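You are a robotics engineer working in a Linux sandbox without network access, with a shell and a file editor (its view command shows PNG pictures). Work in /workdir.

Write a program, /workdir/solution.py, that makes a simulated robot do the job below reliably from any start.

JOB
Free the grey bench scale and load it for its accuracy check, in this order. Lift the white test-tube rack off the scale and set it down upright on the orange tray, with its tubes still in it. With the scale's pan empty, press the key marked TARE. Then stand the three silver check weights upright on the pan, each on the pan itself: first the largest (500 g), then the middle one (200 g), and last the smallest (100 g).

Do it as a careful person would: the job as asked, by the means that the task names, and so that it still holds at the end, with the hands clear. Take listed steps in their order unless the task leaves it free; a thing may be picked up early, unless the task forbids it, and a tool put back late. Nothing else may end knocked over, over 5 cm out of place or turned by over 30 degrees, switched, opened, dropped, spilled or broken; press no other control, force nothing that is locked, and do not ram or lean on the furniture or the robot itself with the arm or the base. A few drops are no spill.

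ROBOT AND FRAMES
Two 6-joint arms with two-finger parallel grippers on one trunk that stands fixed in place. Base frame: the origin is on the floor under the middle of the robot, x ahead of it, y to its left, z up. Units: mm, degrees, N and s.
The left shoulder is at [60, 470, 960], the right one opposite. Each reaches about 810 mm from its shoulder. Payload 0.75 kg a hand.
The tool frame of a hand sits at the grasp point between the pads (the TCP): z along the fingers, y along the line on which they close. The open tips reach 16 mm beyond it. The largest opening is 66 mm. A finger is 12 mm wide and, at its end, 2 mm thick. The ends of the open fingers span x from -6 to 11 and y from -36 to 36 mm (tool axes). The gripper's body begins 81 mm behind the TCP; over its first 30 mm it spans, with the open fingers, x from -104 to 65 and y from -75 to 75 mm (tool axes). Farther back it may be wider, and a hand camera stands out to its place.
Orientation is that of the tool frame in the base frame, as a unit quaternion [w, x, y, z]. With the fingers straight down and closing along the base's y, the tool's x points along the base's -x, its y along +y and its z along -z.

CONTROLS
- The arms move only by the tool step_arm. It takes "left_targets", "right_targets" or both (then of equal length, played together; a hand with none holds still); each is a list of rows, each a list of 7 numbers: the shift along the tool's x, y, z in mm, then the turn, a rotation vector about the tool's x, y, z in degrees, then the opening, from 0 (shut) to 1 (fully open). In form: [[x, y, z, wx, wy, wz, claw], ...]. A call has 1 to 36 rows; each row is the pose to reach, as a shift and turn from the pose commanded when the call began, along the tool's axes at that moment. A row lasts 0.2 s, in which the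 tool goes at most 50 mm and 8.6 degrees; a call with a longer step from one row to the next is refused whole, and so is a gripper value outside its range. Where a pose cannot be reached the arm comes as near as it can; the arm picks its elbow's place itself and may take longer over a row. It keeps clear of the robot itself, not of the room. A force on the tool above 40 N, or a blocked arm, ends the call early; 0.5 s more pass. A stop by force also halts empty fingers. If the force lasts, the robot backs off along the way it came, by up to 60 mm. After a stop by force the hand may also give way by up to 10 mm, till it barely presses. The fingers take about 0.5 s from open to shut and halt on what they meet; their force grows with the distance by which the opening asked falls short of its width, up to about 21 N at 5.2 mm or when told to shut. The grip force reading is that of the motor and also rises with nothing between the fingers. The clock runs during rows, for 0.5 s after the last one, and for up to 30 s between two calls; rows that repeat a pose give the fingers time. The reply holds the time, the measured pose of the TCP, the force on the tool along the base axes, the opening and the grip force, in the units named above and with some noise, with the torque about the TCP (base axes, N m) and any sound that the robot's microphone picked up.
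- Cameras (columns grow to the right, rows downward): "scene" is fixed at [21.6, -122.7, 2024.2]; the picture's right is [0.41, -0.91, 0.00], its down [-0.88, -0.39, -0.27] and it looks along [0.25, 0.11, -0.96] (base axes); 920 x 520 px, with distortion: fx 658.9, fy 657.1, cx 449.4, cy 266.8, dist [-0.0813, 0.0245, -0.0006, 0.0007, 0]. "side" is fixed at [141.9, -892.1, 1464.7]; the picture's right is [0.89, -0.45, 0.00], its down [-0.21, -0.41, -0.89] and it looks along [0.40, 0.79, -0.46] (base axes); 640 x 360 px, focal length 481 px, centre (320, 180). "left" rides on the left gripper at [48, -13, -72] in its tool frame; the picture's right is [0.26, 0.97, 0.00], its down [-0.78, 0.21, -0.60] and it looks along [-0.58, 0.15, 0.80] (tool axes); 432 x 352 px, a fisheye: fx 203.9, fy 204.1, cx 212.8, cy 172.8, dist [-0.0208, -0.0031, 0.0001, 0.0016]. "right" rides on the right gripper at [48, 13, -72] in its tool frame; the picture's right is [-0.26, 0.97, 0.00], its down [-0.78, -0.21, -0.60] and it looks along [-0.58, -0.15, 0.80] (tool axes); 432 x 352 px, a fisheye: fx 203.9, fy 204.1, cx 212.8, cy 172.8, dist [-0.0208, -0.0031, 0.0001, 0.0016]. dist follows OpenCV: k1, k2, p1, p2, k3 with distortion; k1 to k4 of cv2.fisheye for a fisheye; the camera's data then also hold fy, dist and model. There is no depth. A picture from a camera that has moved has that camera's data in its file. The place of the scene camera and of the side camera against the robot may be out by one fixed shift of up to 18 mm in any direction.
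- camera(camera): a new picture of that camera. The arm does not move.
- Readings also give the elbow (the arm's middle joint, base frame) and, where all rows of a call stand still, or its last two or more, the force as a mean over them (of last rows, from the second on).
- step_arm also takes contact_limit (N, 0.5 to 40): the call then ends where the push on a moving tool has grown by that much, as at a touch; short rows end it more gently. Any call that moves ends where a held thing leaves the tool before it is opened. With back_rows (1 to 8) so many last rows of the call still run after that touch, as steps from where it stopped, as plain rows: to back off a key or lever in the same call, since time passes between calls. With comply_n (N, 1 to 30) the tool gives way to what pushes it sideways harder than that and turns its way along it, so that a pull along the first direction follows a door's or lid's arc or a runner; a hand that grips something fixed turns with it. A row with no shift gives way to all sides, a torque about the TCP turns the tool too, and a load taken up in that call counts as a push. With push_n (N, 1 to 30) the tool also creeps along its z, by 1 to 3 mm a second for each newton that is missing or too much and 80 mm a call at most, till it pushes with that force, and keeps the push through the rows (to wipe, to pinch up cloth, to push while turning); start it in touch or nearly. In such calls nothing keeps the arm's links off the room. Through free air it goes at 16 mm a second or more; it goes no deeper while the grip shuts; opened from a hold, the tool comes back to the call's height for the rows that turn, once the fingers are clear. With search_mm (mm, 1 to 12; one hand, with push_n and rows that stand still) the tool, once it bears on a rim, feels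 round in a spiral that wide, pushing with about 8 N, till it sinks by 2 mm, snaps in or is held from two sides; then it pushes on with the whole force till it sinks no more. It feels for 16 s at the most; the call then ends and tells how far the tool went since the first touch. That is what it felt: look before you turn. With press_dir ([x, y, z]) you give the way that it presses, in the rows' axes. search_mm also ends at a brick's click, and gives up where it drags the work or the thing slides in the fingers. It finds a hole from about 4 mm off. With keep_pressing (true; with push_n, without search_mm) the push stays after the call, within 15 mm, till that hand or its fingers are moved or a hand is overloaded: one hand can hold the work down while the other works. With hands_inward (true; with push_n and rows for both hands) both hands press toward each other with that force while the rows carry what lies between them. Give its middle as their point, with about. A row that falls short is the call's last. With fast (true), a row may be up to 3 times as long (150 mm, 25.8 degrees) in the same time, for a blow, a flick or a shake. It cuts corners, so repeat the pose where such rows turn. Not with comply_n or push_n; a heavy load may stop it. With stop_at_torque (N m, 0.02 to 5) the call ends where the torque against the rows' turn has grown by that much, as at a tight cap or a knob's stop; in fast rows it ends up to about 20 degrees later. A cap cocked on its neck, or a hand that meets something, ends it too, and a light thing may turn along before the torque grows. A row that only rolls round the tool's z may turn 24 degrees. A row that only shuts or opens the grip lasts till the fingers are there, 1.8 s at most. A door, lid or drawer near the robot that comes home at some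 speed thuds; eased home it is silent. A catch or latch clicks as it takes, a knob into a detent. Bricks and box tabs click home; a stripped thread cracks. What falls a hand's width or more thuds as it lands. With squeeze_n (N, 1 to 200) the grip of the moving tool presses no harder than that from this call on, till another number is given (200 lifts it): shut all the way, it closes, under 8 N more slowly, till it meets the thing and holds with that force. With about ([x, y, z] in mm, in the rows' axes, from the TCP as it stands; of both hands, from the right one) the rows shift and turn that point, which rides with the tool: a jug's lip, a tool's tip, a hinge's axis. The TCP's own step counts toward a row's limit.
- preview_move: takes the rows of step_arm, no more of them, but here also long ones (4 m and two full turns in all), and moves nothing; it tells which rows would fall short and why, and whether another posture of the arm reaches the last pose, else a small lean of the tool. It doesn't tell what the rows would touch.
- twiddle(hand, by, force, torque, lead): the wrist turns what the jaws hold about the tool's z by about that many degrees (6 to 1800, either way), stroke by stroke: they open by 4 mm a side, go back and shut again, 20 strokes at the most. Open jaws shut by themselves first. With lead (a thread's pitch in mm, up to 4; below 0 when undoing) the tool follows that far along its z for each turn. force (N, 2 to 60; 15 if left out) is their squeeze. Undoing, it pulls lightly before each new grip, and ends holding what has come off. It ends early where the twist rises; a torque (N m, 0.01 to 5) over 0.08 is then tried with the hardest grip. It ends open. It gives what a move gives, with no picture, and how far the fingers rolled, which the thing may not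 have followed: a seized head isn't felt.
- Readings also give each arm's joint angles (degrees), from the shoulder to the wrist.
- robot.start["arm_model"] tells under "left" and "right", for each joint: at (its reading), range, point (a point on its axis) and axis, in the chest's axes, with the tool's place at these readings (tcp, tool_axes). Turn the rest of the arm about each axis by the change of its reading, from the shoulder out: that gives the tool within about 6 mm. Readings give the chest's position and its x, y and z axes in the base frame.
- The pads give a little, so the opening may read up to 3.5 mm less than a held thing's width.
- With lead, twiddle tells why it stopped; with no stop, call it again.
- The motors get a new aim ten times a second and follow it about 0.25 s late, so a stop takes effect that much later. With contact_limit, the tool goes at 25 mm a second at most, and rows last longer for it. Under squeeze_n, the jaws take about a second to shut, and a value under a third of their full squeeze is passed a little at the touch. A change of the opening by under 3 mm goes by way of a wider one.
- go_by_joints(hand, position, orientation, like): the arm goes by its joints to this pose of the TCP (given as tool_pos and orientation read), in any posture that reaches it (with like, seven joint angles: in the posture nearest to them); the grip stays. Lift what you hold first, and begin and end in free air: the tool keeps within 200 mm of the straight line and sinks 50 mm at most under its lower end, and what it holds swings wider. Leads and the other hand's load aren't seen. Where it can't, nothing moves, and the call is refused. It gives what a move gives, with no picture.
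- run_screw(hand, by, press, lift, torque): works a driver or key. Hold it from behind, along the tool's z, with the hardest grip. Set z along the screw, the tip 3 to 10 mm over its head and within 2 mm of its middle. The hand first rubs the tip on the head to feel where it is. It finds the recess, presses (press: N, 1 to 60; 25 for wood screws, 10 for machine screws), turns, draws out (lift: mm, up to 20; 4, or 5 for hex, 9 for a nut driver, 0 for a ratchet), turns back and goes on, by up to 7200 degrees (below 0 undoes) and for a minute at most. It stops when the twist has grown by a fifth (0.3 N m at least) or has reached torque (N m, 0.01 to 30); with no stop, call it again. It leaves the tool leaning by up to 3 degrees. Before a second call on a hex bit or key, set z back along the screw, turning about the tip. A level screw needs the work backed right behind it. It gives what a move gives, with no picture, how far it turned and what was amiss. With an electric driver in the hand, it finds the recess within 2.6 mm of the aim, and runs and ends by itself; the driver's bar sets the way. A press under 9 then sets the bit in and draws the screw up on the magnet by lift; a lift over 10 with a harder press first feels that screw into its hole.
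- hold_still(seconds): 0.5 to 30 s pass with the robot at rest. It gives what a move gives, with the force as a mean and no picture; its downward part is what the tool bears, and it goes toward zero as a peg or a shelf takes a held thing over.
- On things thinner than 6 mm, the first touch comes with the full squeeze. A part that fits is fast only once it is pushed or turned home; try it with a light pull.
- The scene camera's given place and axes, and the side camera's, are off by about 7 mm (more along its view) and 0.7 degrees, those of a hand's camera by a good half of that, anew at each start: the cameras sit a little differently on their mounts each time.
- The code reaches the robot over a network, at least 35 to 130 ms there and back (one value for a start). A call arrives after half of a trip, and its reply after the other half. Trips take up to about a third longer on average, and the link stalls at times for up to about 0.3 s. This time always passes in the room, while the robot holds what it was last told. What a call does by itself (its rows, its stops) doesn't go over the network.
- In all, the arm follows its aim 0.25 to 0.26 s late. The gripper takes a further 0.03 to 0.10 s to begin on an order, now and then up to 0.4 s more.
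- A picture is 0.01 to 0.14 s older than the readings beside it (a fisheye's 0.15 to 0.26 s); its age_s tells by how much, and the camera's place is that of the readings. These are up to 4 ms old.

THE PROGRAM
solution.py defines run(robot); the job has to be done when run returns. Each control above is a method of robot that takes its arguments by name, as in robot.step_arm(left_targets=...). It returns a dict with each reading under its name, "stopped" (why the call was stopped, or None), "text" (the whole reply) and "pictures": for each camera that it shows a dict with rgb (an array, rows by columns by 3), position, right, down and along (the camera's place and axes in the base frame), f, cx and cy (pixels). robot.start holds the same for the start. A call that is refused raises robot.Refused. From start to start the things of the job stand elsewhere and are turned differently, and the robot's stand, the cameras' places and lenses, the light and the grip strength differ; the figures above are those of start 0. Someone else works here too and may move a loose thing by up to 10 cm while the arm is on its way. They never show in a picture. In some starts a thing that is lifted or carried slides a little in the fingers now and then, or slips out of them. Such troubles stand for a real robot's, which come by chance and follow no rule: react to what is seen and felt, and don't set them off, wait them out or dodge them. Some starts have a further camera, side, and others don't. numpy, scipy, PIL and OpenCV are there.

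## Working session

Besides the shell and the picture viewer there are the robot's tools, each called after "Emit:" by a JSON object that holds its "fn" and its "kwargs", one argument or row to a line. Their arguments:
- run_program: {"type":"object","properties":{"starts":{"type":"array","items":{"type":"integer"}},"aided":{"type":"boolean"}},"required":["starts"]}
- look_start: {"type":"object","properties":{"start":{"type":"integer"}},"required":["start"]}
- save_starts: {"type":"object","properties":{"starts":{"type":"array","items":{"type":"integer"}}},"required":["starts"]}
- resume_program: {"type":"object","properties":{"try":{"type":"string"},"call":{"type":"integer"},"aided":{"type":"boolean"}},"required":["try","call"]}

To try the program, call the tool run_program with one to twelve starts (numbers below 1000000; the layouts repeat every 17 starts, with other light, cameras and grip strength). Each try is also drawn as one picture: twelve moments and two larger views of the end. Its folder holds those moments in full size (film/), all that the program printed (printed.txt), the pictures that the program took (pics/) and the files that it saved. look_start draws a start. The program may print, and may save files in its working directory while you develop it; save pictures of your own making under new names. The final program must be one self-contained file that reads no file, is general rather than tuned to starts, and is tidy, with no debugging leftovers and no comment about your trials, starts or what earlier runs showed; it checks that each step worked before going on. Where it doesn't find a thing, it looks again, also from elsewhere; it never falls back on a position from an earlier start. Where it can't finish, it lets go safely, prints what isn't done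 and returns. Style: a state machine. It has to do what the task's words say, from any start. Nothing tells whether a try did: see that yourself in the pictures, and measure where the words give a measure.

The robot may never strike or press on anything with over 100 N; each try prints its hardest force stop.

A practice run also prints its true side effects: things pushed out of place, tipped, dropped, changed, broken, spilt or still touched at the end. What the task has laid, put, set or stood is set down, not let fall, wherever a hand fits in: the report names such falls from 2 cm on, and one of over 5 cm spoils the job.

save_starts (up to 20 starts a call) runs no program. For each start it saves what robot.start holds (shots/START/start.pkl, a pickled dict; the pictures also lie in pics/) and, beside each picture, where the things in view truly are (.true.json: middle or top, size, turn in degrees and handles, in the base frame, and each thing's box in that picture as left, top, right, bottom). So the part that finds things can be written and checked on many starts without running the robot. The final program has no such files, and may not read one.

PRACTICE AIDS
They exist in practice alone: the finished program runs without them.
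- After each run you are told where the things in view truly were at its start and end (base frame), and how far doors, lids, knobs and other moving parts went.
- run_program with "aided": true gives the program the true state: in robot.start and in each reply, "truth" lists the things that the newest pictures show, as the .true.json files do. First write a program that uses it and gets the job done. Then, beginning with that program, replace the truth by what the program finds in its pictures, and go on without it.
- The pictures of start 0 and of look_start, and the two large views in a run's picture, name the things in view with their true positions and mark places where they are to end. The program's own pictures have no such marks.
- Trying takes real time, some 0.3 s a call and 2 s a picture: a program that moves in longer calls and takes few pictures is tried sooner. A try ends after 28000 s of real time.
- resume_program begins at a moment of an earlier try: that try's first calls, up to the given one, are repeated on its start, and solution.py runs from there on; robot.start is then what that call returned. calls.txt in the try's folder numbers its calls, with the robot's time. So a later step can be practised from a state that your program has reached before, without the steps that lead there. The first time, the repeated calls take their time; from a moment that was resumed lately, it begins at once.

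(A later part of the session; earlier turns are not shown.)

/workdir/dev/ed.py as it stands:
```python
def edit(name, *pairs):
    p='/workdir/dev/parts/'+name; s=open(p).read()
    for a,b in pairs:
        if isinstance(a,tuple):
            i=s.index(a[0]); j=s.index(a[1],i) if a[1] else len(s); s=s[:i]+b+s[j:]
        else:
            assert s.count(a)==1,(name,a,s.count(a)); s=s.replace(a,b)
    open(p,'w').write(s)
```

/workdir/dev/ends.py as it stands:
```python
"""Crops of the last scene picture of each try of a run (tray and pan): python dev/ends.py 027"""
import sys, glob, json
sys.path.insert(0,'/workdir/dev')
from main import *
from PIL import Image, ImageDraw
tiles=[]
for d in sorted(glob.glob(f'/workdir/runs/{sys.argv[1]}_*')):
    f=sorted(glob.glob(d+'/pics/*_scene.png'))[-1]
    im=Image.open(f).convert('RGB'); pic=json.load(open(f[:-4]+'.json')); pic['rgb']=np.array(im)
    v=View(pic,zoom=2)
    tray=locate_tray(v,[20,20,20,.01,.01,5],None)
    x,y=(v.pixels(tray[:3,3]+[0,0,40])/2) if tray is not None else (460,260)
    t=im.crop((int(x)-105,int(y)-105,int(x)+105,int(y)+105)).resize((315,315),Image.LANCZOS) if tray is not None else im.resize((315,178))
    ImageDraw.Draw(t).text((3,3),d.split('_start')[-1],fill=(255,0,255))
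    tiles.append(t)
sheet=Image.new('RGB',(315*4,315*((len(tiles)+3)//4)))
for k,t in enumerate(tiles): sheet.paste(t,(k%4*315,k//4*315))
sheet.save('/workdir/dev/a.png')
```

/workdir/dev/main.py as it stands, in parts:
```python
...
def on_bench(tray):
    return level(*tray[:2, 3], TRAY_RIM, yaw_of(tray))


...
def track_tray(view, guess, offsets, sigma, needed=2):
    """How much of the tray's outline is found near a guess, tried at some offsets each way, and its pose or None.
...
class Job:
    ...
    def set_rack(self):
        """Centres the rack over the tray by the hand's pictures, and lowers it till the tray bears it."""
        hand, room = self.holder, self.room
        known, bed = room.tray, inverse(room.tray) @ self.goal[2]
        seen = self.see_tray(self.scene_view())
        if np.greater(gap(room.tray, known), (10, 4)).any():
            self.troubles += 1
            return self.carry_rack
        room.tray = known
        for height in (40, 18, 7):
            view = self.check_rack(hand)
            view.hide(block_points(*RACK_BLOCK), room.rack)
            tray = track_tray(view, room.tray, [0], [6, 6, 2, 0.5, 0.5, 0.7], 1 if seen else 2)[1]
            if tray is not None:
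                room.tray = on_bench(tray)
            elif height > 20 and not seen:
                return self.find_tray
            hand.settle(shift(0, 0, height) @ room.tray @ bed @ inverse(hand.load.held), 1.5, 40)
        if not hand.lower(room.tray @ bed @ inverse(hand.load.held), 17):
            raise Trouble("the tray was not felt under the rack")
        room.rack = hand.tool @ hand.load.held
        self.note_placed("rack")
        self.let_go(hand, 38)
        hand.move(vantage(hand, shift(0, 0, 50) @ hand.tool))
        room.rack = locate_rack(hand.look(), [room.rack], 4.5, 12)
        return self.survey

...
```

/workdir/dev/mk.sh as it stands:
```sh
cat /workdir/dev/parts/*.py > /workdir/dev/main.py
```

Emit:
{"fn": "run_program", "kwargs": {
  "starts": [2000,2001,2002,2003,2004,2005,2006,2007,2008,2009,2010,2011],
  "aided": false
}}

```text
start 2000: the program ran to its end; ended at 493 s after 271 calls; force stops 0; side effects: none; picture: runs/031_start2000/film.png
truly, at the start (base frame, mm): test-tube rack middle [510.0, -135.0, 997.0], turned 180.0 degrees; orange tray middle [552.0, 245.0, 859.0], turned -164.0 degrees; tare key middle [300.0, -204.0, 902.0], slid to -0.0 (shut 0.0, open 2.0); large check weight middle [322.0, -403.0, 884.0], turned -142.0 degrees; scale pan top [480.0, -135.0, 961.0], turned -90.0 degrees; middle check weight middle [634.0, -437.0, 875.0], turned 22.0 degrees; small check weight middle [335.0, 112.0, 870.0], turned 23.0 degrees; tube cap middle [458.0, -165.0, 1079.0], turned -133.0 degrees; tube cap middle [500.0, -244.0, 1079.0], turned -135.0 degrees; empty tube middle [458.0, -165.0, 1024.0], turned -133.0 degrees; waste tube middle [500.0, -244.0, 1024.0], turned -135.0 degrees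; tube cap middle [500.0, -125.0, 1079.0], turned 152.0 degrees; tube cap middle [541.0, -185.0, 1079.0], turned 134.0 degrees; empty tube middle [500.0, -125.0, 1024.0], turned 152.0 degrees; balance tube middle [541.0, -185.0, 1024.0], turned 134.0 degrees; tube cap middle [562.0, -125.0, 1079.0], turned 130.0 degrees
truly, at the end (base frame, mm): test-tube rack middle [553.0, 244.0, 889.0], turned -163.0 degrees; orange tray middle [552.0, 245.0, 859.0], turned -164.0 degrees; tare key middle [300.0, -204.0, 902.0], slid to -0.0 (shut 0.0, open 2.0); large check weight middle [491.0, -53.0, 996.0], turned 149.0 degrees; scale pan top [480.0, -135.0, 961.0], turned -90.0 degrees; middle check weight middle [421.0, -46.0, 987.0], turned 44.0 degrees; small check weight middle [501.0, -136.0, 982.0], turned 24.0 degrees; stirring rod middle [355.0, -850.0, 853.0], turned -84.0 degrees
truly, parts that move: tare key slides from 0 (shut) to 2 (open) mm: -0 at the start, -0 to 1.5 on the way, -0 at the end; scale power key slides from 0 (shut) to 2 (open) mm: -0 at the start, -0 to -0 on the way, -0 at the end; cell light button slides from 0 (shut) to 2 (open) mm: -0 at the start, -0 to -0 on the way, -0 at the end; top drawer slides from 0 (shut) to 475 (open) mm: 0 at the start, 0 to 0 on the way, 0 at the end; second drawer slides from 0 (shut) to 475 (open) mm: 0 at the start, 0 to 0 on the way, 0 at the end; vortex mixer key slides from 0 (shut) to 2 (open) mm: -0 at the start, -0 to -0 on the way, -0 at the end; vortex cup slides from 0 (shut) to 3 (open) mm: -0 at the start, -0 to -0 on the way, -0 at the end
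The scale is tared and loaded.

start 2001: the program ran to its end; ended at 506 s after 268 calls; force stops 0; side effects: none; picture: runs/031_start2001/film.png
truly, at the start (base frame, mm): test-tube rack middle [410.0, -185.0, 997.0], turned -180.0 degrees; orange tray middle [400.0, 145.0, 859.0], turned 0.0 degrees; tare key middle [200.0, -254.0, 902.0], slid to -0.0 (shut 0.0, open 2.0); large check weight middle [441.0, -461.0, 884.0], turned 131.0 degrees; scale pan top [380.0, -185.0, 961.0], turned -90.0 degrees; middle check weight middle [532.0, -485.0, 875.0], turned 105.0 degrees; small check weight middle [255.0, 61.0, 870.0], turned 5.0 degrees; tube cap middle [400.0, -294.0, 1079.0], turned -135.0 degrees; tube cap middle [358.0, -215.0, 1079.0], turned -133.0 degrees; waste tube middle [400.0, -294.0, 1024.0], turned -135.0 degrees; empty tube middle [358.0, -215.0, 1024.0], turned -133.0 degrees; tube cap middle [441.0, -235.0, 1079.0], turned 134.0 degrees; tube cap middle [400.0, -175.0, 1079.0], turned 152.0 degrees; balance tube middle [441.0, -235.0, 1024.0], turned 134.0 degrees; empty tube middle [400.0, -175.0, 1024.0], turned 152.0 degrees; tube cap middle [462.0, -175.0, 1079.0], turned 130.0 degrees
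truly, at the end (base frame, mm): test-tube rack middle [398.0, 139.0, 889.0], turned -178.0 degrees; orange tray middle [400.0, 145.0, 859.0], turned 0.0 degrees; tare key middle [200.0, -254.0, 902.0], slid to -0.0 (shut 0.0, open 2.0); large check weight middle [401.0, -275.0, 996.0], turned 175.0 degrees; scale pan top [380.0, -185.0, 961.0], turned -90.0 degrees; middle check weight middle [404.0, -94.0, 987.0], turned 153.0 degrees; small check weight middle [362.0, -185.0, 982.0], turned 0.0 degrees
truly, parts that move: tare key slides from 0 (shut) to 2 (open) mm: -0 at the start, -0 to 1.5 on the way, -0 at the end; scale power key slides from 0 (shut) to 2 (open) mm: -0 at the start, -0 to -0 on the way, -0 at the end; cell light button slides from 0 (shut) to 2 (open) mm: -0 at the start, -0 to -0 on the way, -0 at the end; top drawer slides from 0 (shut) to 475 (open) mm: 0 at the start, 0 to 0 on the way, 0 at the end
take_weight: the large weight is not where it was seen
The scale is tared and loaded.

start 2002: the program ran to its end; ended at 485 s after 262 calls; force stops 0; side effects: none; picture: runs/031_start2002/film.png
truly, at the start (base frame, mm): test-tube rack middle [541.0, 180.0, 997.0], turned -180.0 degrees; orange tray middle [533.0, 545.0, 859.0], turned 0.0 degrees; tare key middle [331.0, 111.0, 902.0], slid to -0.0 (shut 0.0, open 2.0); large check weight middle [412.0, -110.0, 884.0], turned -66.0 degrees; scale pan top [511.0, 180.0, 961.0], turned -90.0 degrees; middle check weight middle [588.0, -52.0, 875.0], turned -9.0 degrees; small check weight middle [330.0, 436.0, 870.0], turned -9.0 degrees; tube cap middle [489.0, 150.0, 1079.0], turned -133.0 degrees; tube cap middle [531.0, 190.0, 1079.0], turned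 152.0 degrees; scale power key middle [331.0, 255.0, 902.0], slid to -0.0 (shut 0.0, open 2.0); empty tube middle [489.0, 150.0, 1024.0], turned -133.0 degrees; empty tube middle [531.0, 190.0, 1024.0], turned 152.0 degrees; stirring rod middle [305.0, -500.0, 853.0], turned -84.0 degrees; tube cap middle [593.0, 190.0, 1079.0], turned 130.0 degrees; tube cap middle [572.0, 130.0, 1079.0], turned 134.0 degrees; tube cap middle [531.0, 71.0, 1079.0], turned -135.0 degrees
truly, at the end (base frame, mm): test-tube rack middle [531.0, 538.0, 889.0], turned 180.0 degrees; orange tray middle [533.0, 545.0, 859.0], turned 0.0 degrees; tare key middle [331.0, 111.0, 902.0], slid to -0.0 (shut 0.0, open 2.0); large check weight middle [534.0, 179.0, 996.0], turned -45.0 degrees; scale pan top [511.0, 180.0, 961.0], turned -90.0 degrees; middle check weight middle [452.0, 89.0, 987.0], turned -9.0 degrees; small check weight middle [453.0, 180.0, 982.0], turned -28.0 degrees; sponge middle [315.0, -795.0, 866.0]
truly, parts that move: tare key slides from 0 (shut) to 2 (open) mm: -0 at the start, -0 to 1.5 on the way, -0 at the end; scale power key slides from 0 (shut) to 2 (open) mm: -0 at the start, -0 to -0 on the way, -0 at the end; cell light button slides from 0 (shut) to 2 (open) mm: -0 at the start, -0 to -0 on the way, -0 at the end; top drawer slides from 0 (shut) to 475 (open) mm: 0 at the start, 0 to 0 on the way, 0 at the end; second drawer slides from 0 (shut) to 475 (open) mm: 0 at the start, 0 to 0 on the way, 0 at the end; vortex mixer key slides from 0 (shut) to 2 (open) mm: -0 at the start, -0 to -0 on the way, -0 at the end; vortex cup slides from 0 (shut) to 3 (open) mm: -0 at the start, -0 to -0 on the way, -0 at the end
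The scale is tared and loaded.

start 2003: the program ran to its end; ended at 452 s after 246 calls; force stops 0; side effects: none; picture: runs/031_start2003/film.png
truly, at the start (base frame, mm): test-tube rack middle [510.0, -161.0, 997.0], turned -180.0 degrees; orange tray middle [500.0, 169.0, 859.0], turned 0.0 degrees; tare key middle [300.0, -230.0, 902.0], slid to -0.0 (shut 0.0, open 2.0); large check weight middle [396.0, -475.0, 884.0], turned 121.0 degrees; scale pan top [480.0, -161.0, 961.0], turned -90.0 degrees; middle check weight middle [455.0, -473.0, 875.0], turned -161.0 degrees; small check weight middle [364.0, 202.0, 870.0], turned -35.0 degrees; tube cap middle [458.0, -191.0, 1079.0], turned -133.0 degrees; empty tube middle [458.0, -191.0, 1024.0], turned -133.0 degrees; tube cap middle [500.0, -270.0, 1079.0], turned -135.0 degrees; tube cap middle [500.0, -151.0, 1079.0], turned 152.0 degrees; waste tube middle [500.0, -270.0, 1024.0], turned -135.0 degrees; tube cap middle [541.0, -211.0, 1079.0], turned 134.0 degrees; empty tube middle [500.0, -151.0, 1024.0], turned 152.0 degrees; balance tube middle [541.0, -211.0, 1024.0], turned 134.0 degrees; scale power key middle [300.0, -86.0, 902.0], slid to -0.0 (shut 0.0, open 2.0)
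truly, at the end (base frame, mm): test-tube rack middle [498.0, 167.0, 889.0], turned -179.0 degrees; orange tray middle [500.0, 169.0, 859.0], turned 0.0 degrees; tare key middle [300.0, -230.0, 902.0], slid to -0.0 (shut 0.0, open 2.0); large check weight middle [500.0, -204.0, 996.0], turned 143.0 degrees; scale pan top [480.0, -161.0, 961.0], turned -90.0 degrees; middle check weight middle [420.0, -159.0, 987.0], turned -138.0 degrees; small check weight middle [420.0, -74.0, 982.0], turned -103.0 degrees
truly, parts that move: tare key slides from 0 (shut) to 2 (open) mm: -0 at the start, -0 to 1.5 on the way, -0 at the end; scale power key slides from 0 (shut) to 2 (open) mm: -0 at the start, -0 to -0 on the way, -0 at the end; cell light button slides from 0 (shut) to 2 (open) mm: -0 at the start, -0 to -0 on the way, -0 at the end; top drawer slides from 0 (shut) to 475 (open) mm: 0 at the start, 0 to 0 on the way, 0 at the end; second drawer slides from 0 (shut) to 475 (open) mm: 0 at the start, 0 to 0 on the way, 0 at the end
The scale is tared and loaded.

start 2004: the program ran to its end; ended at 479 s after 263 calls; force stops 0; side effects: none; picture: runs/031_start2004/film.png
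truly, at the start (base frame, mm): test-tube rack middle [510.0, 188.0, 997.0], turned -180.0 degrees; orange tray middle [528.0, 528.0, 859.0], turned -173.0 degrees; tare key middle [300.0, 119.0, 902.0], slid to -0.0 (shut 0.0, open 2.0); large check weight middle [316.0, -2.0, 884.0], turned 95.0 degrees; scale pan top [480.0, 188.0, 961.0], turned -90.0 degrees; middle check weight middle [520.0, -61.0, 875.0], turned -95.0 degrees; small check weight middle [347.0, 501.0, 870.0], turned -78.0 degrees; tube cap middle [458.0, 158.0, 1079.0], turned -133.0 degrees; tube cap middle [500.0, 198.0, 1079.0], turned 152.0 degrees; empty tube middle [458.0, 158.0, 1024.0], turned -133.0 degrees; scale power key middle [300.0, 263.0, 902.0], slid to -0.0 (shut 0.0, open 2.0); tube cap middle [562.0, 198.0, 1079.0], turned 130.0 degrees; tube cap middle [541.0, 138.0, 1079.0], turned 134.0 degrees; tube cap middle [500.0, 79.0, 1079.0], turned -135.0 degrees; stirring rod middle [355.0, -650.0, 853.0], turned -84.0 degrees; empty tube middle [562.0, 198.0, 1024.0], turned 130.0 degrees
truly, at the end (base frame, mm): test-tube rack middle [527.0, 529.0, 889.0], turned -173.0 degrees; orange tray middle [528.0, 528.0, 859.0], turned -173.0 degrees; tare key middle [300.0, 119.0, 902.0], slid to -0.0 (shut 0.0, open 2.0); large check weight middle [501.0, 98.0, 996.0], turned 74.0 degrees; scale pan top [480.0, 188.0, 961.0], turned -90.0 degrees; middle check weight middle [418.0, 99.0, 987.0], turned -68.0 degrees; small check weight middle [462.0, 187.0, 982.0], turned -124.0 degrees; stirring rod middle [355.0, -650.0, 853.0], turned -84.0 degrees
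truly, parts that move: tare key slides from 0 (shut) to 2 (open) mm: -0 at the start, -0 to 1.5 on the way, -0 at the end; scale power key slides from 0 (shut) to 2 (open) mm: -0 at the start, -0 to -0 on the way, -0 at the end; cell light button slides from 0 (shut) to 2 (open) mm: -0 at the start, -0 to -0 on the way, -0 at the end; top drawer slides from 0 (shut) to 475 (open) mm: 0 at the start, 0 to 0 on the way, 0 at the end
The scale is tared and loaded.

start 2005: the program ran to its end; ended at 536 s after 275 calls; force stops 0; side effects: none; picture: runs/031_start2005/film.png
truly, at the start (base frame, mm): test-tube rack middle [460.0, -103.0, 997.0], turned 180.0 degrees; orange tray middle [515.0, 253.0, 859.0], turned 174.0 degrees; tare key middle [250.0, -172.0, 902.0], slid to -0.0 (shut 0.0, open 2.0); large check weight middle [476.0, -369.0, 884.0], turned 69.0 degrees; scale pan top [430.0, -103.0, 961.0], turned -90.0 degrees; middle check weight middle [562.0, -425.0, 875.0], turned 101.0 degrees; small check weight middle [288.0, 140.0, 870.0], turned -34.0 degrees; tube cap middle [408.0, -133.0, 1079.0], turned -133.0 degrees; tube cap middle [450.0, -212.0, 1079.0], turned -135.0 degrees; empty tube middle [408.0, -133.0, 1024.0], turned -133.0 degrees; waste tube middle [450.0, -212.0, 1024.0], turned -135.0 degrees; tube cap middle [450.0, -93.0, 1079.0], turned 152.0 degrees; tube cap middle [491.0, -153.0, 1079.0], turned 134.0 degrees; empty tube middle [450.0, -93.0, 1024.0], turned 152.0 degrees; balance tube middle [491.0, -153.0, 1024.0], turned 134.0 degrees; tube cap middle [512.0, -93.0, 1079.0], turned 130.0 degrees
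truly, at the end (base frame, mm): test-tube rack middle [513.0, 246.0, 889.0], turned 175.0 degrees; orange tray middle [515.0, 253.0, 859.0], turned 174.0 degrees; tare key middle [250.0, -172.0, 902.0], slid to -0.0 (shut 0.0, open 2.0); large check weight middle [452.0, -58.0, 996.0], turned 70.0 degrees; scale pan top [430.0, -103.0, 961.0], turned -90.0 degrees; middle check weight middle [411.0, -147.0, 987.0], turned 147.0 degrees; small check weight middle [371.0, -16.0, 982.0], turned -31.0 degrees; stirring rod middle [305.0, -900.0, 853.0], turned -84.0 degrees
truly, parts that move: tare key slides from 0 (shut) to 2 (open) mm: -0 at the start, -0 to 1.5 on the way, -0 at the end; scale power key slides from 0 (shut) to 2 (open) mm: -0 at the start, -0 to -0 on the way, -0 at the end; cell light button slides from 0 (shut) to 2 (open) mm: -0 at the start, -0 to -0 on the way, -0 at the end; top drawer slides from 0 (shut) to 475 (open) mm: 0 at the start, 0 to 0 on the way, 0 at the end; vortex mixer key slides from 0 (shut) to 2 (open) mm: -0 at the start, -0 to -0 on the way, -0 at the end; vortex cup slides from 0 (shut) to 3 (open) mm: -0 at the start, -0 to -0 on the way, -0 at the end
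take_weight: the large weight is not where it was seen
carry_weight: the load of the left hand slipped
The scale is tared and loaded.

start 2006: the program ran to its end; ended at 469 s after 238 calls; force stops 0; side effects: none; picture: runs/031_start2006/film.png
truly, at the start (base frame, mm): test-tube rack middle [510.0, -158.0, 997.0], turned 180.0 degrees; orange tray middle [508.0, 254.0, 859.0], turned -99.0 degrees; tare key middle [300.0, -227.0, 902.0], slid to -0.0 (shut 0.0, open 2.0); large check weight middle [531.0, -424.0, 884.0], turned -43.0 degrees; scale pan top [480.0, -158.0, 961.0], turned -90.0 degrees; middle check weight middle [611.0, -437.0, 875.0], turned -29.0 degrees; small check weight middle [329.0, 75.0, 870.0], turned -156.0 degrees; tube cap middle [458.0, -188.0, 1079.0], turned -133.0 degrees; empty tube middle [458.0, -188.0, 1024.0], turned -133.0 degrees; tube cap middle [500.0, -267.0, 1079.0], turned -135.0 degrees; tube cap middle [500.0, -148.0, 1079.0], turned 152.0 degrees; waste tube middle [500.0, -267.0, 1024.0], turned -135.0 degrees; empty tube middle [500.0, -148.0, 1024.0], turned 152.0 degrees; tube cap middle [541.0, -208.0, 1079.0], turned 134.0 degrees; scale power key middle [300.0, -83.0, 902.0], slid to -0.0 (shut 0.0, open 2.0); balance tube middle [541.0, -208.0, 1024.0], turned 134.0 degrees
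truly, at the end (base frame, mm): test-tube rack middle [511.0, 257.0, 889.0], turned -99.0 degrees; orange tray middle [508.0, 254.0, 859.0], turned -99.0 degrees; tare key middle [300.0, -227.0, 902.0], slid to -0.0 (shut 0.0, open 2.0); large check weight middle [500.0, -245.0, 996.0], turned -21.0 degrees; scale pan top [480.0, -158.0, 961.0], turned -90.0 degrees; middle check weight middle [458.0, -115.0, 987.0], turned 8.0 degrees; small check weight middle [423.0, -198.0, 982.0], turned -134.0 degrees
truly, parts that move: tare key slides from 0 (shut) to 2 (open) mm: -0 at the start, -0 to 1.5 on the way, -0 at the end; scale power key slides from 0 (shut) to 2 (open) mm: -0 at the start, -0 to -0 on the way, -0 at the end; monitor power button slides from 0 (shut) to 2 (open) mm: -0 at the start, -0 to -0 on the way, -0 at the end; cell light button slides from 0 (shut) to 2 (open) mm: -0 at the start, -0 to -0 on the way, -0 at the end; top drawer slides from 0 (shut) to 475 (open) mm: 0 at the start, 0 to 0 on the way, 0 at the end; second drawer slides from 0 (shut) to 475 (open) mm: 0 at the start, 0 to 0 on the way, 0 at the end; vortex mixer key slides from 0 (shut) to 2 (open) mm: -0 at the start, -0 to -0 on the way, -0 at the end
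carry_weight: the load of the right hand slipped
The scale is tared and loaded.

start 2007: the program ran to its end; ended at 492 s after 264 calls; force stops 0; side effects: none; picture: runs/031_start2007/film.png
truly, at the start (base frame, mm): test-tube rack middle [460.0, -165.0, 997.0], turned 180.0 degrees; orange tray middle [458.0, 274.0, 859.0], turned -172.0 degrees; tare key middle [250.0, -234.0, 902.0], slid to -0.0 (shut 0.0, open 2.0); large check weight middle [361.0, -480.0, 884.0], turned 101.0 degrees; scale pan top [430.0, -165.0, 961.0], turned -90.0 degrees; middle check weight middle [622.0, -425.0, 875.0], turned 16.0 degrees; small check weight middle [316.0, 68.0, 870.0], turned 95.0 degrees; tube cap middle [408.0, -195.0, 1079.0], turned -133.0 degrees; tube cap middle [450.0, -274.0, 1079.0], turned -135.0 degrees; empty tube middle [408.0, -195.0, 1024.0], turned -133.0 degrees; waste tube middle [450.0, -274.0, 1024.0], turned -135.0 degrees; tube cap middle [450.0, -155.0, 1079.0], turned 152.0 degrees; tube cap middle [491.0, -215.0, 1079.0], turned 134.0 degrees; empty tube middle [450.0, -155.0, 1024.0], turned 152.0 degrees; balance tube middle [491.0, -215.0, 1024.0], turned 134.0 degrees; tube cap middle [512.0, -155.0, 1079.0], turned 130.0 degrees
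truly, at the end (base frame, mm): test-tube rack middle [458.0, 270.0, 889.0], turned -170.0 degrees; orange tray middle [458.0, 274.0, 859.0], turned -172.0 degrees; tare key middle [250.0, -234.0, 902.0], slid to -0.0 (shut 0.0, open 2.0); large check weight middle [451.0, -72.0, 996.0], turned 174.0 degrees; scale pan top [430.0, -165.0, 961.0], turned -90.0 degrees; middle check weight middle [372.0, -73.0, 987.0], turned 61.0 degrees; small check weight middle [452.0, -161.0, 982.0], turned 117.0 degrees; stirring rod middle [305.0, -800.0, 853.0], turned -84.0 degrees
truly, parts that move: tare key slides from 0 (shut) to 2 (open) mm: -0 at the start, -0 to 1.5 on the way, -0 at the end; scale power key slides from 0 (shut) to 2 (open) mm: -0 at the start, -0 to -0 on the way, -0 at the end; cell light button slides from 0 (shut) to 2 (open) mm: -0 at the start, -0 to -0 on the way, -0 at the end; top drawer slides from 0 (shut) to 475 (open) mm: 0 at the start, 0 to 0 on the way, 0 at the end; second drawer slides from 0 (shut) to 475 (open) mm: 0 at the start, 0 to 0 on the way, 0 at the end; vortex mixer key slides from 0 (shut) to 2 (open) mm: -0 at the start, -0 to -0 on the way, -0 at the end; vortex cup slides from 0 (shut) to 3 (open) mm: -0 at the start, -0 to -0 on the way, -0 at the end
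take_weight: the large weight is not where it was seen
The scale is tared and loaded.

start 2008: the program ran to its end; ended at 461 s after 237 calls; force stops 0; side effects: none; picture: runs/031_start2008/film.png
truly, at the start (base frame, mm): test-tube rack middle [460.0, -214.0, 997.0], turned 180.0 degrees; orange tray middle [484.0, 168.0, 859.0], turned 94.0 degrees; tare key middle [250.0, -283.0, 902.0], slid to -0.0 (shut 0.0, open 2.0); large check weight middle [398.0, -549.0, 884.0], turned -111.0 degrees; scale pan top [430.0, -214.0, 961.0], turned -90.0 degrees; middle check weight middle [455.0, -481.0, 875.0], turned 35.0 degrees; small check weight middle [294.0, 75.0, 870.0], turned 45.0 degrees; tube cap middle [408.0, -244.0, 1079.0], turned -133.0 degrees; tube cap middle [450.0, -323.0, 1079.0], turned -135.0 degrees; empty tube middle [408.0, -244.0, 1024.0], turned -133.0 degrees; waste tube middle [450.0, -323.0, 1024.0], turned -135.0 degrees; tube cap middle [450.0, -204.0, 1079.0], turned 152.0 degrees; tube cap middle [491.0, -264.0, 1079.0], turned 134.0 degrees; empty tube middle [450.0, -204.0, 1024.0], turned 152.0 degrees; balance tube middle [491.0, -264.0, 1024.0], turned 134.0 degrees; tube cap middle [512.0, -204.0, 1079.0], turned 130.0 degrees
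truly, at the end (base frame, mm): test-tube rack middle [490.0, 169.0, 889.0], turned -87.0 degrees; orange tray middle [484.0, 168.0, 859.0], turned 94.0 degrees; tare key middle [250.0, -283.0, 902.0], slid to -0.0 (shut 0.0, open 2.0); large check weight middle [368.0, -303.0, 996.0], turned -96.0 degrees; scale pan top [430.0, -214.0, 961.0], turned -90.0 degrees; middle check weight middle [449.0, -303.0, 987.0], turned 35.0 degrees; small check weight middle [452.0, -167.0, 982.0], turned 22.0 degrees
truly, parts that move: tare key slides from 0 (shut) to 2 (open) mm: -0 at the start, -0 to 1.5 on the way, -0 at the end; scale power key slides from 0 (shut) to 2 (open) mm: -0 at the start, -0 to -0 on the way, -0 at the end; cell light button slides from 0 (shut) to 2 (open) mm: -0 at the start, -0 to -0 on the way, -0 at the end; top drawer slides from 0 (shut) to 475 (open) mm: 0 at the start, 0 to 0 on the way, 0 at the end; second drawer slides from 0 (shut) to 475 (open) mm: 0 at the start, 0 to 0 on the way, 0 at the end; vortex mixer key slides from 0 (shut) to 2 (open) mm: -0 at the start, -0 to -0 on the way, -0 at the end
take_weight: the large weight is not where it was seen
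The scale is tared and loaded.

start 2009: the program ran to its end; ended at 472 s after 249 calls; force stops 0; side effects: none; picture: runs/031_start2009/film.png
truly, at the start (base frame, mm): test-tube rack middle [460.0, -317.0, 997.0], turned 180.0 degrees; orange tray middle [411.0, 121.0, 859.0], turned 133.0 degrees; tare key middle [250.0, -386.0, 902.0], slid to -0.0 (shut 0.0, open 2.0); large check weight middle [473.0, -532.0, 884.0], turned -73.0 degrees; scale pan top [430.0, -317.0, 961.0], turned -90.0 degrees; middle check weight middle [472.0, -665.0, 875.0], turned 125.0 degrees; small check weight middle [323.0, -133.0, 870.0], turned -1.0 degrees; tube cap middle [408.0, -347.0, 1079.0], turned -133.0 degrees; tube cap middle [450.0, -307.0, 1079.0], turned 152.0 degrees; empty tube middle [408.0, -347.0, 1024.0], turned -133.0 degrees; tube cap middle [450.0, -426.0, 1079.0], turned -135.0 degrees; tube cap middle [491.0, -367.0, 1079.0], turned 134.0 degrees; empty tube middle [450.0, -307.0, 1024.0], turned 152.0 degrees; waste tube middle [450.0, -426.0, 1024.0], turned -135.0 degrees; tube cap middle [512.0, -307.0, 1079.0], turned 130.0 degrees; balance tube middle [491.0, -367.0, 1024.0], turned 134.0 degrees
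truly, at the end (base frame, mm): test-tube rack middle [411.0, 120.0, 889.0], turned 133.0 degrees; orange tray middle [411.0, 121.0, 859.0], turned 133.0 degrees; tare key middle [250.0, -386.0, 902.0], slid to -0.0 (shut 0.0, open 2.0); large check weight middle [451.0, -405.0, 996.0], turned -119.0 degrees; scale pan top [430.0, -317.0, 961.0], turned -90.0 degrees; middle check weight middle [451.0, -269.0, 987.0], turned 170.0 degrees; small check weight middle [374.0, -314.0, 982.0], turned 89.0 degrees; stirring rod middle [305.0, -900.0, 853.0], turned -84.0 degrees
truly, parts that move: tare key slides from 0 (shut) to 2 (open) mm: -0 at the start, -0 to 1.5 on the way, -0 at the end; scale power key slides from 0 (shut) to 2 (open) mm: -0 at the start, -0 to -0 on the way, -0 at the end; cell light button slides from 0 (shut) to 2 (open) mm: -0 at the start, -0 to -0 on the way, -0 at the end; top drawer slides from 0 (shut) to 475 (open) mm: 0 at the start, 0 to 0 on the way, 0 at the end; vortex mixer key slides from 0 (shut) to 2 (open) mm: -0 at the start, -0 to -0 on the way, -0 at the end; second drawer slides from 0 (shut) to 475 (open) mm: 0 at the start, 0 to 0 on the way, 0 at the end; vortex cup slides from 0 (shut) to 3 (open) mm: -0 at the start, -0 to -0 on the way, -0 at the end
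The scale is tared and loaded.

start 2010: the program ran to its end; ended at 524 s after 263 calls; force stops 0; side effects: none; picture: runs/031_start2010/film.png
truly, at the start (base frame, mm): test-tube rack middle [510.0, -320.0, 997.0], turned 180.0 degrees; orange tray middle [514.0, 121.0, 859.0], turned -80.0 degrees; tare key middle [300.0, -389.0, 902.0], slid to -0.0 (shut 0.0, open 2.0); large check weight middle [545.0, -528.0, 884.0], turned -107.0 degrees; scale pan top [480.0, -320.0, 961.0], turned -90.0 degrees; middle check weight middle [644.0, -579.0, 875.0], turned -78.0 degrees; small check weight middle [426.0, -143.0, 870.0], turned 26.0 degrees; tube cap middle [458.0, -350.0, 1079.0], turned -133.0 degrees; empty tube middle [458.0, -350.0, 1024.0], turned -133.0 degrees; tube cap middle [500.0, -429.0, 1079.0], turned -135.0 degrees; tube cap middle [500.0, -310.0, 1079.0], turned 152.0 degrees; waste tube middle [500.0, -429.0, 1024.0], turned -135.0 degrees; empty tube middle [500.0, -310.0, 1024.0], turned 152.0 degrees; tube cap middle [541.0, -370.0, 1079.0], turned 134.0 degrees; scale power key middle [300.0, -245.0, 902.0], slid to -0.0 (shut 0.0, open 2.0); balance tube middle [541.0, -370.0, 1024.0], turned 134.0 degrees
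truly, at the end (base frame, mm): test-tube rack middle [513.0, 121.0, 889.0], turned -79.0 degrees; orange tray middle [514.0, 121.0, 859.0], turned -80.0 degrees; tare key middle [300.0, -389.0, 902.0], slid to -0.0 (shut 0.0, open 2.0); large check weight middle [500.0, -410.0, 996.0], turned -82.0 degrees; scale pan top [480.0, -320.0, 961.0], turned -90.0 degrees; middle check weight middle [501.0, -230.0, 987.0], turned -56.0 degrees; small check weight middle [465.0, -320.0, 982.0], turned 93.0 degrees
truly, parts that move: tare key slides from 0 (shut) to 2 (open) mm: -0 at the start, -0 to 1.5 on the way, -0 at the end; scale power key slides from 0 (shut) to 2 (open) mm: -0 at the start, -0 to -0 on the way, -0 at the end; cell light button slides from 0 (shut) to 2 (open) mm: -0 at the start, -0 to -0 on the way, -0 at the end; top drawer slides from 0 (shut) to 475 (open) mm: 0 at the start, 0 to 0 on the way, 0 at the end; vortex mixer key slides from 0 (shut) to 2 (open) mm: -0 at the start, -0 to -0 on the way, -0 at the end; vortex cup slides from 0 (shut) to 3 (open) mm: -0 at the start, -0 to -0 on the way, -0 at the end
take_weight: the large weight is not where it was seen
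The scale is tared and loaded.

start 2011: the program ran to its end; ended at 446 s after 232 calls; force stops 0; side effects: none; picture: runs/031_start2011/film.png
truly, at the start (base frame, mm): test-tube rack middle [410.0, -233.0, 997.0], turned 180.0 degrees; orange tray middle [365.0, 227.0, 859.0], turned -148.0 degrees; tare key middle [200.0, -302.0, 902.0], slid to -0.0 (shut 0.0, open 2.0); large check weight middle [290.0, -524.0, 884.0], turned 30.0 degrees; scale pan top [380.0, -233.0, 961.0], turned -90.0 degrees; middle check weight middle [462.0, -574.0, 875.0], turned 119.0 degrees; small check weight middle [372.0, -16.0, 870.0], turned 40.0 degrees; tube cap middle [358.0, -263.0, 1079.0], turned -133.0 degrees; tube cap middle [400.0, -342.0, 1079.0], turned -135.0 degrees; tube cap middle [400.0, -223.0, 1079.0], turned 152.0 degrees; empty tube middle [358.0, -263.0, 1024.0], turned -133.0 degrees; tube cap middle [441.0, -283.0, 1079.0], turned 134.0 degrees; waste tube middle [400.0, -342.0, 1024.0], turned -135.0 degrees; empty tube middle [400.0, -223.0, 1024.0], turned 152.0 degrees; tube cap middle [462.0, -223.0, 1079.0], turned 130.0 degrees; balance tube middle [441.0, -283.0, 1024.0], turned 134.0 degrees
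truly, at the end (base frame, mm): test-tube rack middle [366.0, 221.0, 889.0], turned -148.0 degrees; orange tray middle [365.0, 227.0, 859.0], turned -148.0 degrees; tare key middle [200.0, -302.0, 902.0], slid to -0.0 (shut 0.0, open 2.0); large check weight middle [401.0, -324.0, 996.0], turned 75.0 degrees; scale pan top [380.0, -233.0, 961.0], turned -90.0 degrees; middle check weight middle [363.0, -189.0, 987.0], turned -174.0 degrees; small check weight middle [323.0, -230.0, 982.0], turned 107.0 degrees; stirring rod middle [255.0, -950.0, 853.0], turned -84.0 degrees
truly, parts that move: tare key slides from 0 (shut) to 2 (open) mm: -0 at the start, -0 to 1.5 on the way, -0 at the end; scale power key slides from 0 (shut) to 2 (open) mm: -0 at the start, -0 to -0 on the way, -0 at the end; cell light button slides from 0 (shut) to 2 (open) mm: -0 at the start, -0 to -0 on the way, -0 at the end; top drawer slides from 0 (shut) to 475 (open) mm: 0 at the start, 0 to 0 on the way, 0 at the end; second drawer slides from 0 (shut) to 475 (open) mm: 0 at the start, 0 to 0 on the way, 0 at the end; vortex mixer key slides from 0 (shut) to 2 (open) mm: -0 at the start, -0 to -0 on the way, -0 at the end; vortex cup slides from 0 (shut) to 3 (open) mm: -0 at the start, -0 to -0 on the way, -0 at the end
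The scale is tared and loaded.
```

```bash
cd /workdir; python dev/ends.py 031; cd dev; python - <<'EOF'
from ed import edit
edit('r_job.py',("""            tray = track_tray(view, room.tray, [0], [6, 6, 2, 0.5, 0.5, 0.7], 1 if seen else 2)[1]
            if tray is not None:
                room.tray = on_bench(tray)
            elif height > 20 and not seen:
""","""            for offsets in ([0], (0, -10, 10)):
                tray = track_tray(view, room.tray, offsets, [6, 6, 2, 0.5, 0.5, 0.7], 1 if seen else 2)[1]
                if tray is not None:
                    room.tray = on_bench(tray)
                    break
            if tray is None and height > 20 and not seen:
"""))
EOF
cd ..; sh dev/mk.sh; diff dev/main_031.py dev/main.py
```

```text
1845,1848c1845,1850
<             tray = track_tray(view, room.tray, [0], [6, 6, 2, 0.5, 0.5, 0.7], 1 if seen else 2)[1]
<             if tray is not None:
<                 room.tray = on_bench(tray)
<             elif height > 20 and not seen:
---
>             for offsets in ([0], (0, -10, 10)):
>                 tray = track_tray(view, room.tray, offsets, [6, 6, 2, 0.5, 0.5, 0.7], 1 if seen else 2)[1]
>                 if tray is not None:
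>                     room.tray = on_bench(tray)
>                     break
>             if tray is None and height > 20 and not seen:
```

```bash
cd /workdir; cat dev/parts/p_moves.py
```

```text
# ---------------------------------------------------------------- choosing grips

PINCH_OPENING = 54.0
PINCH_DEPTH = 13.0
PASSING_HEIGHT = PAN_TOP + RACK_HEIGHT + 22  # of the rack's deck
STANDOFF = 75.0
PLAY = 20.0  # how much wider than a weight the fingers open
DETOUR_COST = 6.0  # of setting a weight down on its way


def pinch(end, facing, lean):
    """The tool in the rack's frame, its tips level with the deck: one outside an end plate, one over the third cell."""
    column = -RACK_PITCH[0] / 2 * np.cos(np.radians(facing))
    return stance([column, end * 99.5, 0], facing, lean) @ shift(*-TIP)


def rate_pinch(hand, grip, room, rack, rise):
    """The cost of a grip on the rack, of coming to it and of raising it."""
    tool = rack @ pinch(*grip)
    way = np.array([tool, shift(0, 0, rise) @ tool, tool @ shift(0, 0, -60)])
    return rate(hand, way[None], hand_points(PINCH_OPENING), room.solids(("rack", "switch box")))[0]


def plan_rack(hands, room, holding=None):
    """The legs of the rack's way to the tray, each a hand, its grip and the pose in which it gives the rack up.

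    A grip is an end, a facing and a lean; holding is the hand and grip that have the rack already."""
    picks, drops = {}, {}
    for who in itertools.product(hands, itertools.product((-1, 1), (0, 180), (0, 7, 14, 21))):
        leaning = (who[1][2] / 11) ** 3
        if holding:
            picks[who] = 0 if who == holding else np.inf
        else:
            picks[who] = leaning + rate_pinch(*who, room, room.rack, 15)
        drops[who] = min(((leaning + rate_pinch(*who, room, bed, 60), bed) for bed in room.beds()),
                         key=lambda drop: drop[0])
    plans = [(picks[who] + drops[who][0], [(*who, drops[who][1])]) for who in picks]
    spots = itertools.product(range(340, 461, 30), range(-80, 41, 30), [PASSING_HEIGHT], (0, 180))
    meetings = [level(*spot) for spot in spots]
    for meeting in meetings + [room.rack] * bool(holding):
        extra = 2 * room.hazard(meeting[:3, 3] - [0, 0, RACK_HEIGHT]) + (4 if meeting is room.rack else 10)
        there = {who: rate_pinch(*who, room, meeting, 0) for who in picks if min(picks[who], drops[who][0]) < 1000}
        if meeting is room.rack:
            there[holding] = 0
        for giver, taker in itertools.product(there, there):
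            if giver[0] is not taker[0] and giver[1][0] != taker[1][0]:
                cost = extra + picks[giver] + there[giver] + there[taker] + drops[taker][0]
                plans.append((cost, [(*giver, meeting), (*taker, drops[taker][1])]))
    cost, legs = min(plans, key=lambda plan: plan[0])
    if cost > 1000:
        raise Trouble("the rack or the tray is out of reach")
    return legs


def weight_grips(size, headings, leans, by_knob=False):
    """Tools in the frame of a weight, with their tips a little past the middle of its body, or of its knob."""
    height = WEIGHTS[size][1]
    return stance([0, 0, KNOB * height if by_knob else 0.2 * height + 13], headings, leans) @ shift(*-PADS)


def girth(size, grip):
    """A weight's diameter where a tool, given in its frame, holds it."""
    diameter, height = WEIGHTS[size]
    return diameter * (0.74 if apply(grip, PADS)[2] > 0.8 * height else 1)


def side_grips(size, leans):
    """Grips on a lying weight at leans from its axis, each with the camera on either side."""
    rolls = np.array([0, -14, 14])
    return [weight_grips(size, rolls + heading, sign * lean) for lean in leans for heading, sign in ((0, 1), (180, -1))]


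def standing_off(tools):
    """Poses a way back along the fingers, and above the weights."""
    back = tools @ shift(0, 0, -STANDOFF)
    back[..., 2, 3] = np.maximum(back[..., 2, 3], BENCH + 110)
    return back


def approach(tools):
    """Rows of poses on the way between grips and their standoffs."""
    return np.stack([tools, shift(0, 0, 15) @ tools, tools @ shift(0, 0, -35), standing_off(tools)], -3)


def rate_grips(hand, room, size, tools, without=(), margin=25):
    """The costs of grips on a weight; the finger ends may come down to what it rests on."""
    points = np.r_[hand_points(WEIGHTS[size][0] + PLAY), block_points((-8, -8, 0), (16, 8, 10))]
    return rate(hand, approach(shift(0, 0, 2.5) @ tools), points, room.solids((size, *without)), margin, size)


def pan_places(room, size, reserved):
    """Poses in which a weight may stand on the pan, and their costs: off its middle, near others or reserved points."""
    diameter, height = WEIGHTS[size]
    spots = lattice([-60, -20, 20], np.linspace(-90, 90, 5), [0], np.arange(0, 360, 22.5)).reshape(-1, 4)
    places = room.pan @ np.array([level(*spot) for spot in spots])
    low = reserved[reserved[:, 2] < PAN_TOP + height + 20]
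    apart = np.linalg.norm(places[:, None, :2, 3] - low[:, :2], axis=-1).min(1, initial=500) - diameter / 2
    for other in room.weights.keys() - {size}:
        distance = np.linalg.norm((places - room.weights[other])[:, :2, 3], axis=1)
        apart = np.minimum(apart, distance - (diameter + WEIGHTS[other][0]) / 2)
    costs = (spots[:, :2] ** 2).sum(1) / 110 ** 2 + 200 * np.maximum(1 - apart / 40, 0) ** 4
    return places, costs - costs.min()


def handier_places(hands, room, size, on_pan):
    """Other poses for a weight, well inside the bench or the pan, and the costs of going on from them."""
    weight, grip, spots = room.weights[size], weight_grips(size, 0, 48), room.bench_points(60, 45)
    if not stands(weight):
        spots = np.r_[spots, apply(room.pan, lattice([-45, 0, 45], [-70, 0, 70], [0]).reshape(-1, 3))]
    away = np.linalg.norm((spots - weight[:3, 3]) * [1, 1, 2], axis=1)
    attitudes = np.array([turn(0, 0, yaw) if stands(weight) else lying(size, yaw) for yaw in range(0, 360, 20)])
    places = moved(attitudes, spots[away < 400, None])
    costs = np.min([rate_grips(hand, room, size, places @ grip) + plan_spot(hand, room, size, grip, on_pan)[0]
                    for hand in hands], 0)
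    if stands(weight):
        costs[:] = costs.min(1, keepdims=True)
    costs = (costs + away[away < 400, None] / 30).ravel()
    best = np.argsort(costs)[:180]
    return places.reshape(-1, 4, 4)[best], costs[best]


def plan_spot(hand, room, size, grip, places, leeway=0):
    """The best of some places for a weight held in a grip, judged a leeway higher: its cost and the tool pose."""
    tools = places[0] @ grip
    cost = places[1] + rate_grips(hand, room, size, shift(0, 0, leeway) @ tools, ("pan",), 35)
    return cost.min(), tools[cost.argmin()]


def plan_transfer(hands, room, size, grips, places):
    """The cost and the best way of taking a weight to one of some places.

    A way is a hand, its tool poses at both ends, and the places. The easiest of each set of grips is tried."""
    options = []
    for hand, alike in itertools.product(hands, grips):
        cost = rate_grips(hand, room, size, room.weights[size] @ alike)
        grip = alike[cost.argmin()]
        lean = polar(hand, room.weights[size] @ grip)[4]
        options.append((cost.min() + ((lean - 12) / 25) ** 2, hand, grip))
    best, plan = 1000, None
    for cost, hand, grip in sorted(options, key=lambda option: option[0]):
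        if cost < best:
            more, spot = plan_spot(hand, room, size, grip, places)
            if cost + more < best:
                best, plan = cost + more, (hand, room.weights[size] @ grip, spot, places)
    return best, plan


def plan_weight(hands, room, size, reserved, direct=False):
    """The transfer that stands a weight on the pan or, if that is too hard, gives it a handier pose; or None."""
    places, upright = pan_places(room, size, reserved), stands(room.weights[size])
    if upright:
        grips = others = [weight_grips(size, np.arange(0, 360, 7.5), lean)
                          for lean in (-24, -12, 0, 12, 24, 36, 44, 52)]
    else:
        grips, others = side_grips(size, (44, 48, 52)), side_grips(size, range(42, 139, 16))
    best, plan = plan_transfer(hands, room, size, grips, places)
    if best > 2 * DETOUR_COST and not direct:
        cost, detour = plan_transfer(hands, room, size, others, handier_places(hands, room, size, places))
        if cost + DETOUR_COST < best:
            plan = detour
    if plan is None and upright and not direct:
        grips = [weight_grips(size, np.arange(0, 360, 5), lean, by_knob=True) for lean in range(-32, 69, 4)]
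        plan = plan_transfer(hands, room, size, grips, places)[1]
    return plan


def reserve(hands, room, sizes):
    """Points over the pan that the hands will need when they bring these later weights."""
    reserved = np.zeros((0, 3))
    for size in reversed(sizes):
        plan = size in room.weights and plan_weight(hands, room, size, reserved, direct=True)
        if plan:
            reserved = np.r_[reserved, carried(approach(plan[2]), hand_points(WEIGHTS[size][0] + PLAY)).reshape(-1, 3)]
    return reserved


def plan_key(hands, room):
    """The hand that best presses the TARE key, and its tool in the key's frame as it touches."""
    headings, leans = lattice(np.arange(-60, 61, 15), [0, 12, 24, 35]).reshape(-1, 2).T
    tools = room.pan @ stance(KEY[:3, 3], headings, leans) @ shift(*-TIP)
    ways = np.stack([tools, standing_off(tools)], 1)
    slant = np.degrees(np.arccos(np.clip(-tools[:, :3, 2] @ (room.pan @ KEY)[:3, 2], -1, 1)))
    costs = np.array([rate(hand, ways, BODY_POINTS, room.solids()) + (slant / 20) ** 2 for hand in hands])
    if costs.min() > 1000:
        raise Trouble("the TARE key is out of reach")
    which, index = np.unravel_index(costs.argmin(), costs.shape)
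    return hands[which], inverse(room.pan @ KEY) @ tools[index]


def plan_look(hands, room, place, distance, preferred=0):
    """The hand that best sees a place from about a distance, past its fingers, and its tool pose for that."""
    headings, leans = lattice(np.arange(-90, 91, 15), [-40, -25, -10, 5]).reshape(-1, 2).T
    options = []
    for hand, stretch in itertools.product(hands, (1, 1.3, 1.7, 2.1)):
        eye = hand.mount[:3, 3]
        sight = np.linspace(eye, eye + stretch * distance * unit([0, 0, -40] - eye), 10)
        tools = stance(place, headings, leans) @ shift(*-sight[-1])
        points = np.r_[hand_points(FULL_OPENING), sight[:1 if room.front is None else 6]]
        cost = rate(hand, tools[:, None], points, room.solids(), 70)
        cost += 5 * (stretch - 1) + ((headings - preferred) / 50) ** 2 + ((leans + 30) / 20) ** 2
        options.append((cost.min(), hand, tools[cost.argmin()]))
    cost, hand, tool = min(options, key=lambda option: option[0])
    if cost > 1000:
        raise Trouble("there is no place to look from")
    return hand, tool


def vantage(hand, tool):
    """An easy stance near a tool pose: a little nearer the shoulder and leaning away from it, as far as need be."""
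    values = polar(hand, tool)
    step = [-10, 0, 0, 0, 2 if abs(values[3]) < 90 else -2, 0]
    tools = from_polar(hand, values + np.outer(np.arange(10), step))
    return tools[np.argmin(strain(hand, tools) + np.arange(10) * 0.5)]
```

View /workdir/dev/a.png

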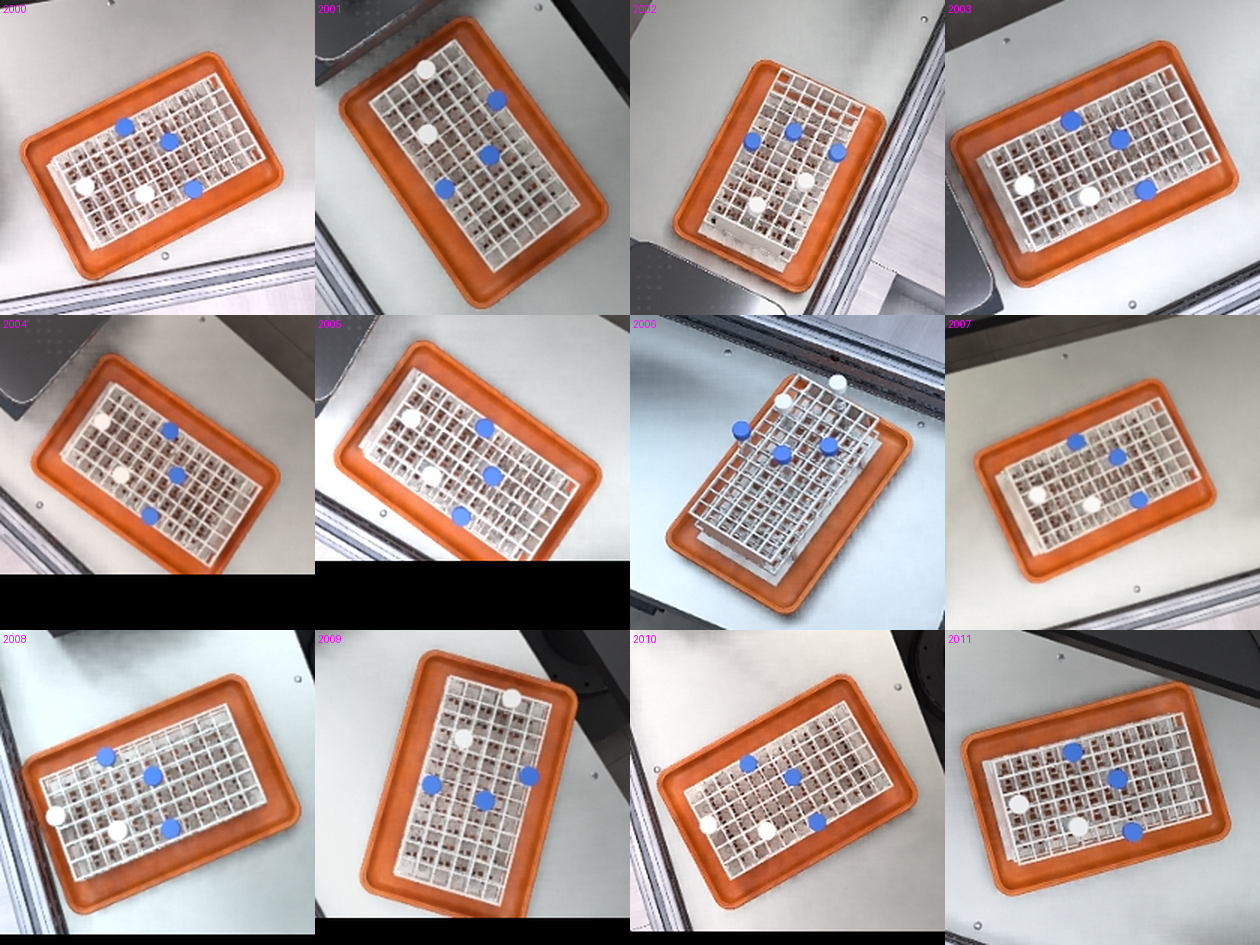

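```bash
cd /workdir; cp dev/main.py solution.py; cp dev/main.py dev/main_032.py; python -c "import solution; print('ok')"; grep -c "for offsets in" solution.py; md5sum solution.py dev/main_032.py
```

```text
ok
1
3e6941358dd542dce1e33db034493646  solution.py
3e6941358dd542dce1e33db034493646  dev/main_032.py
```

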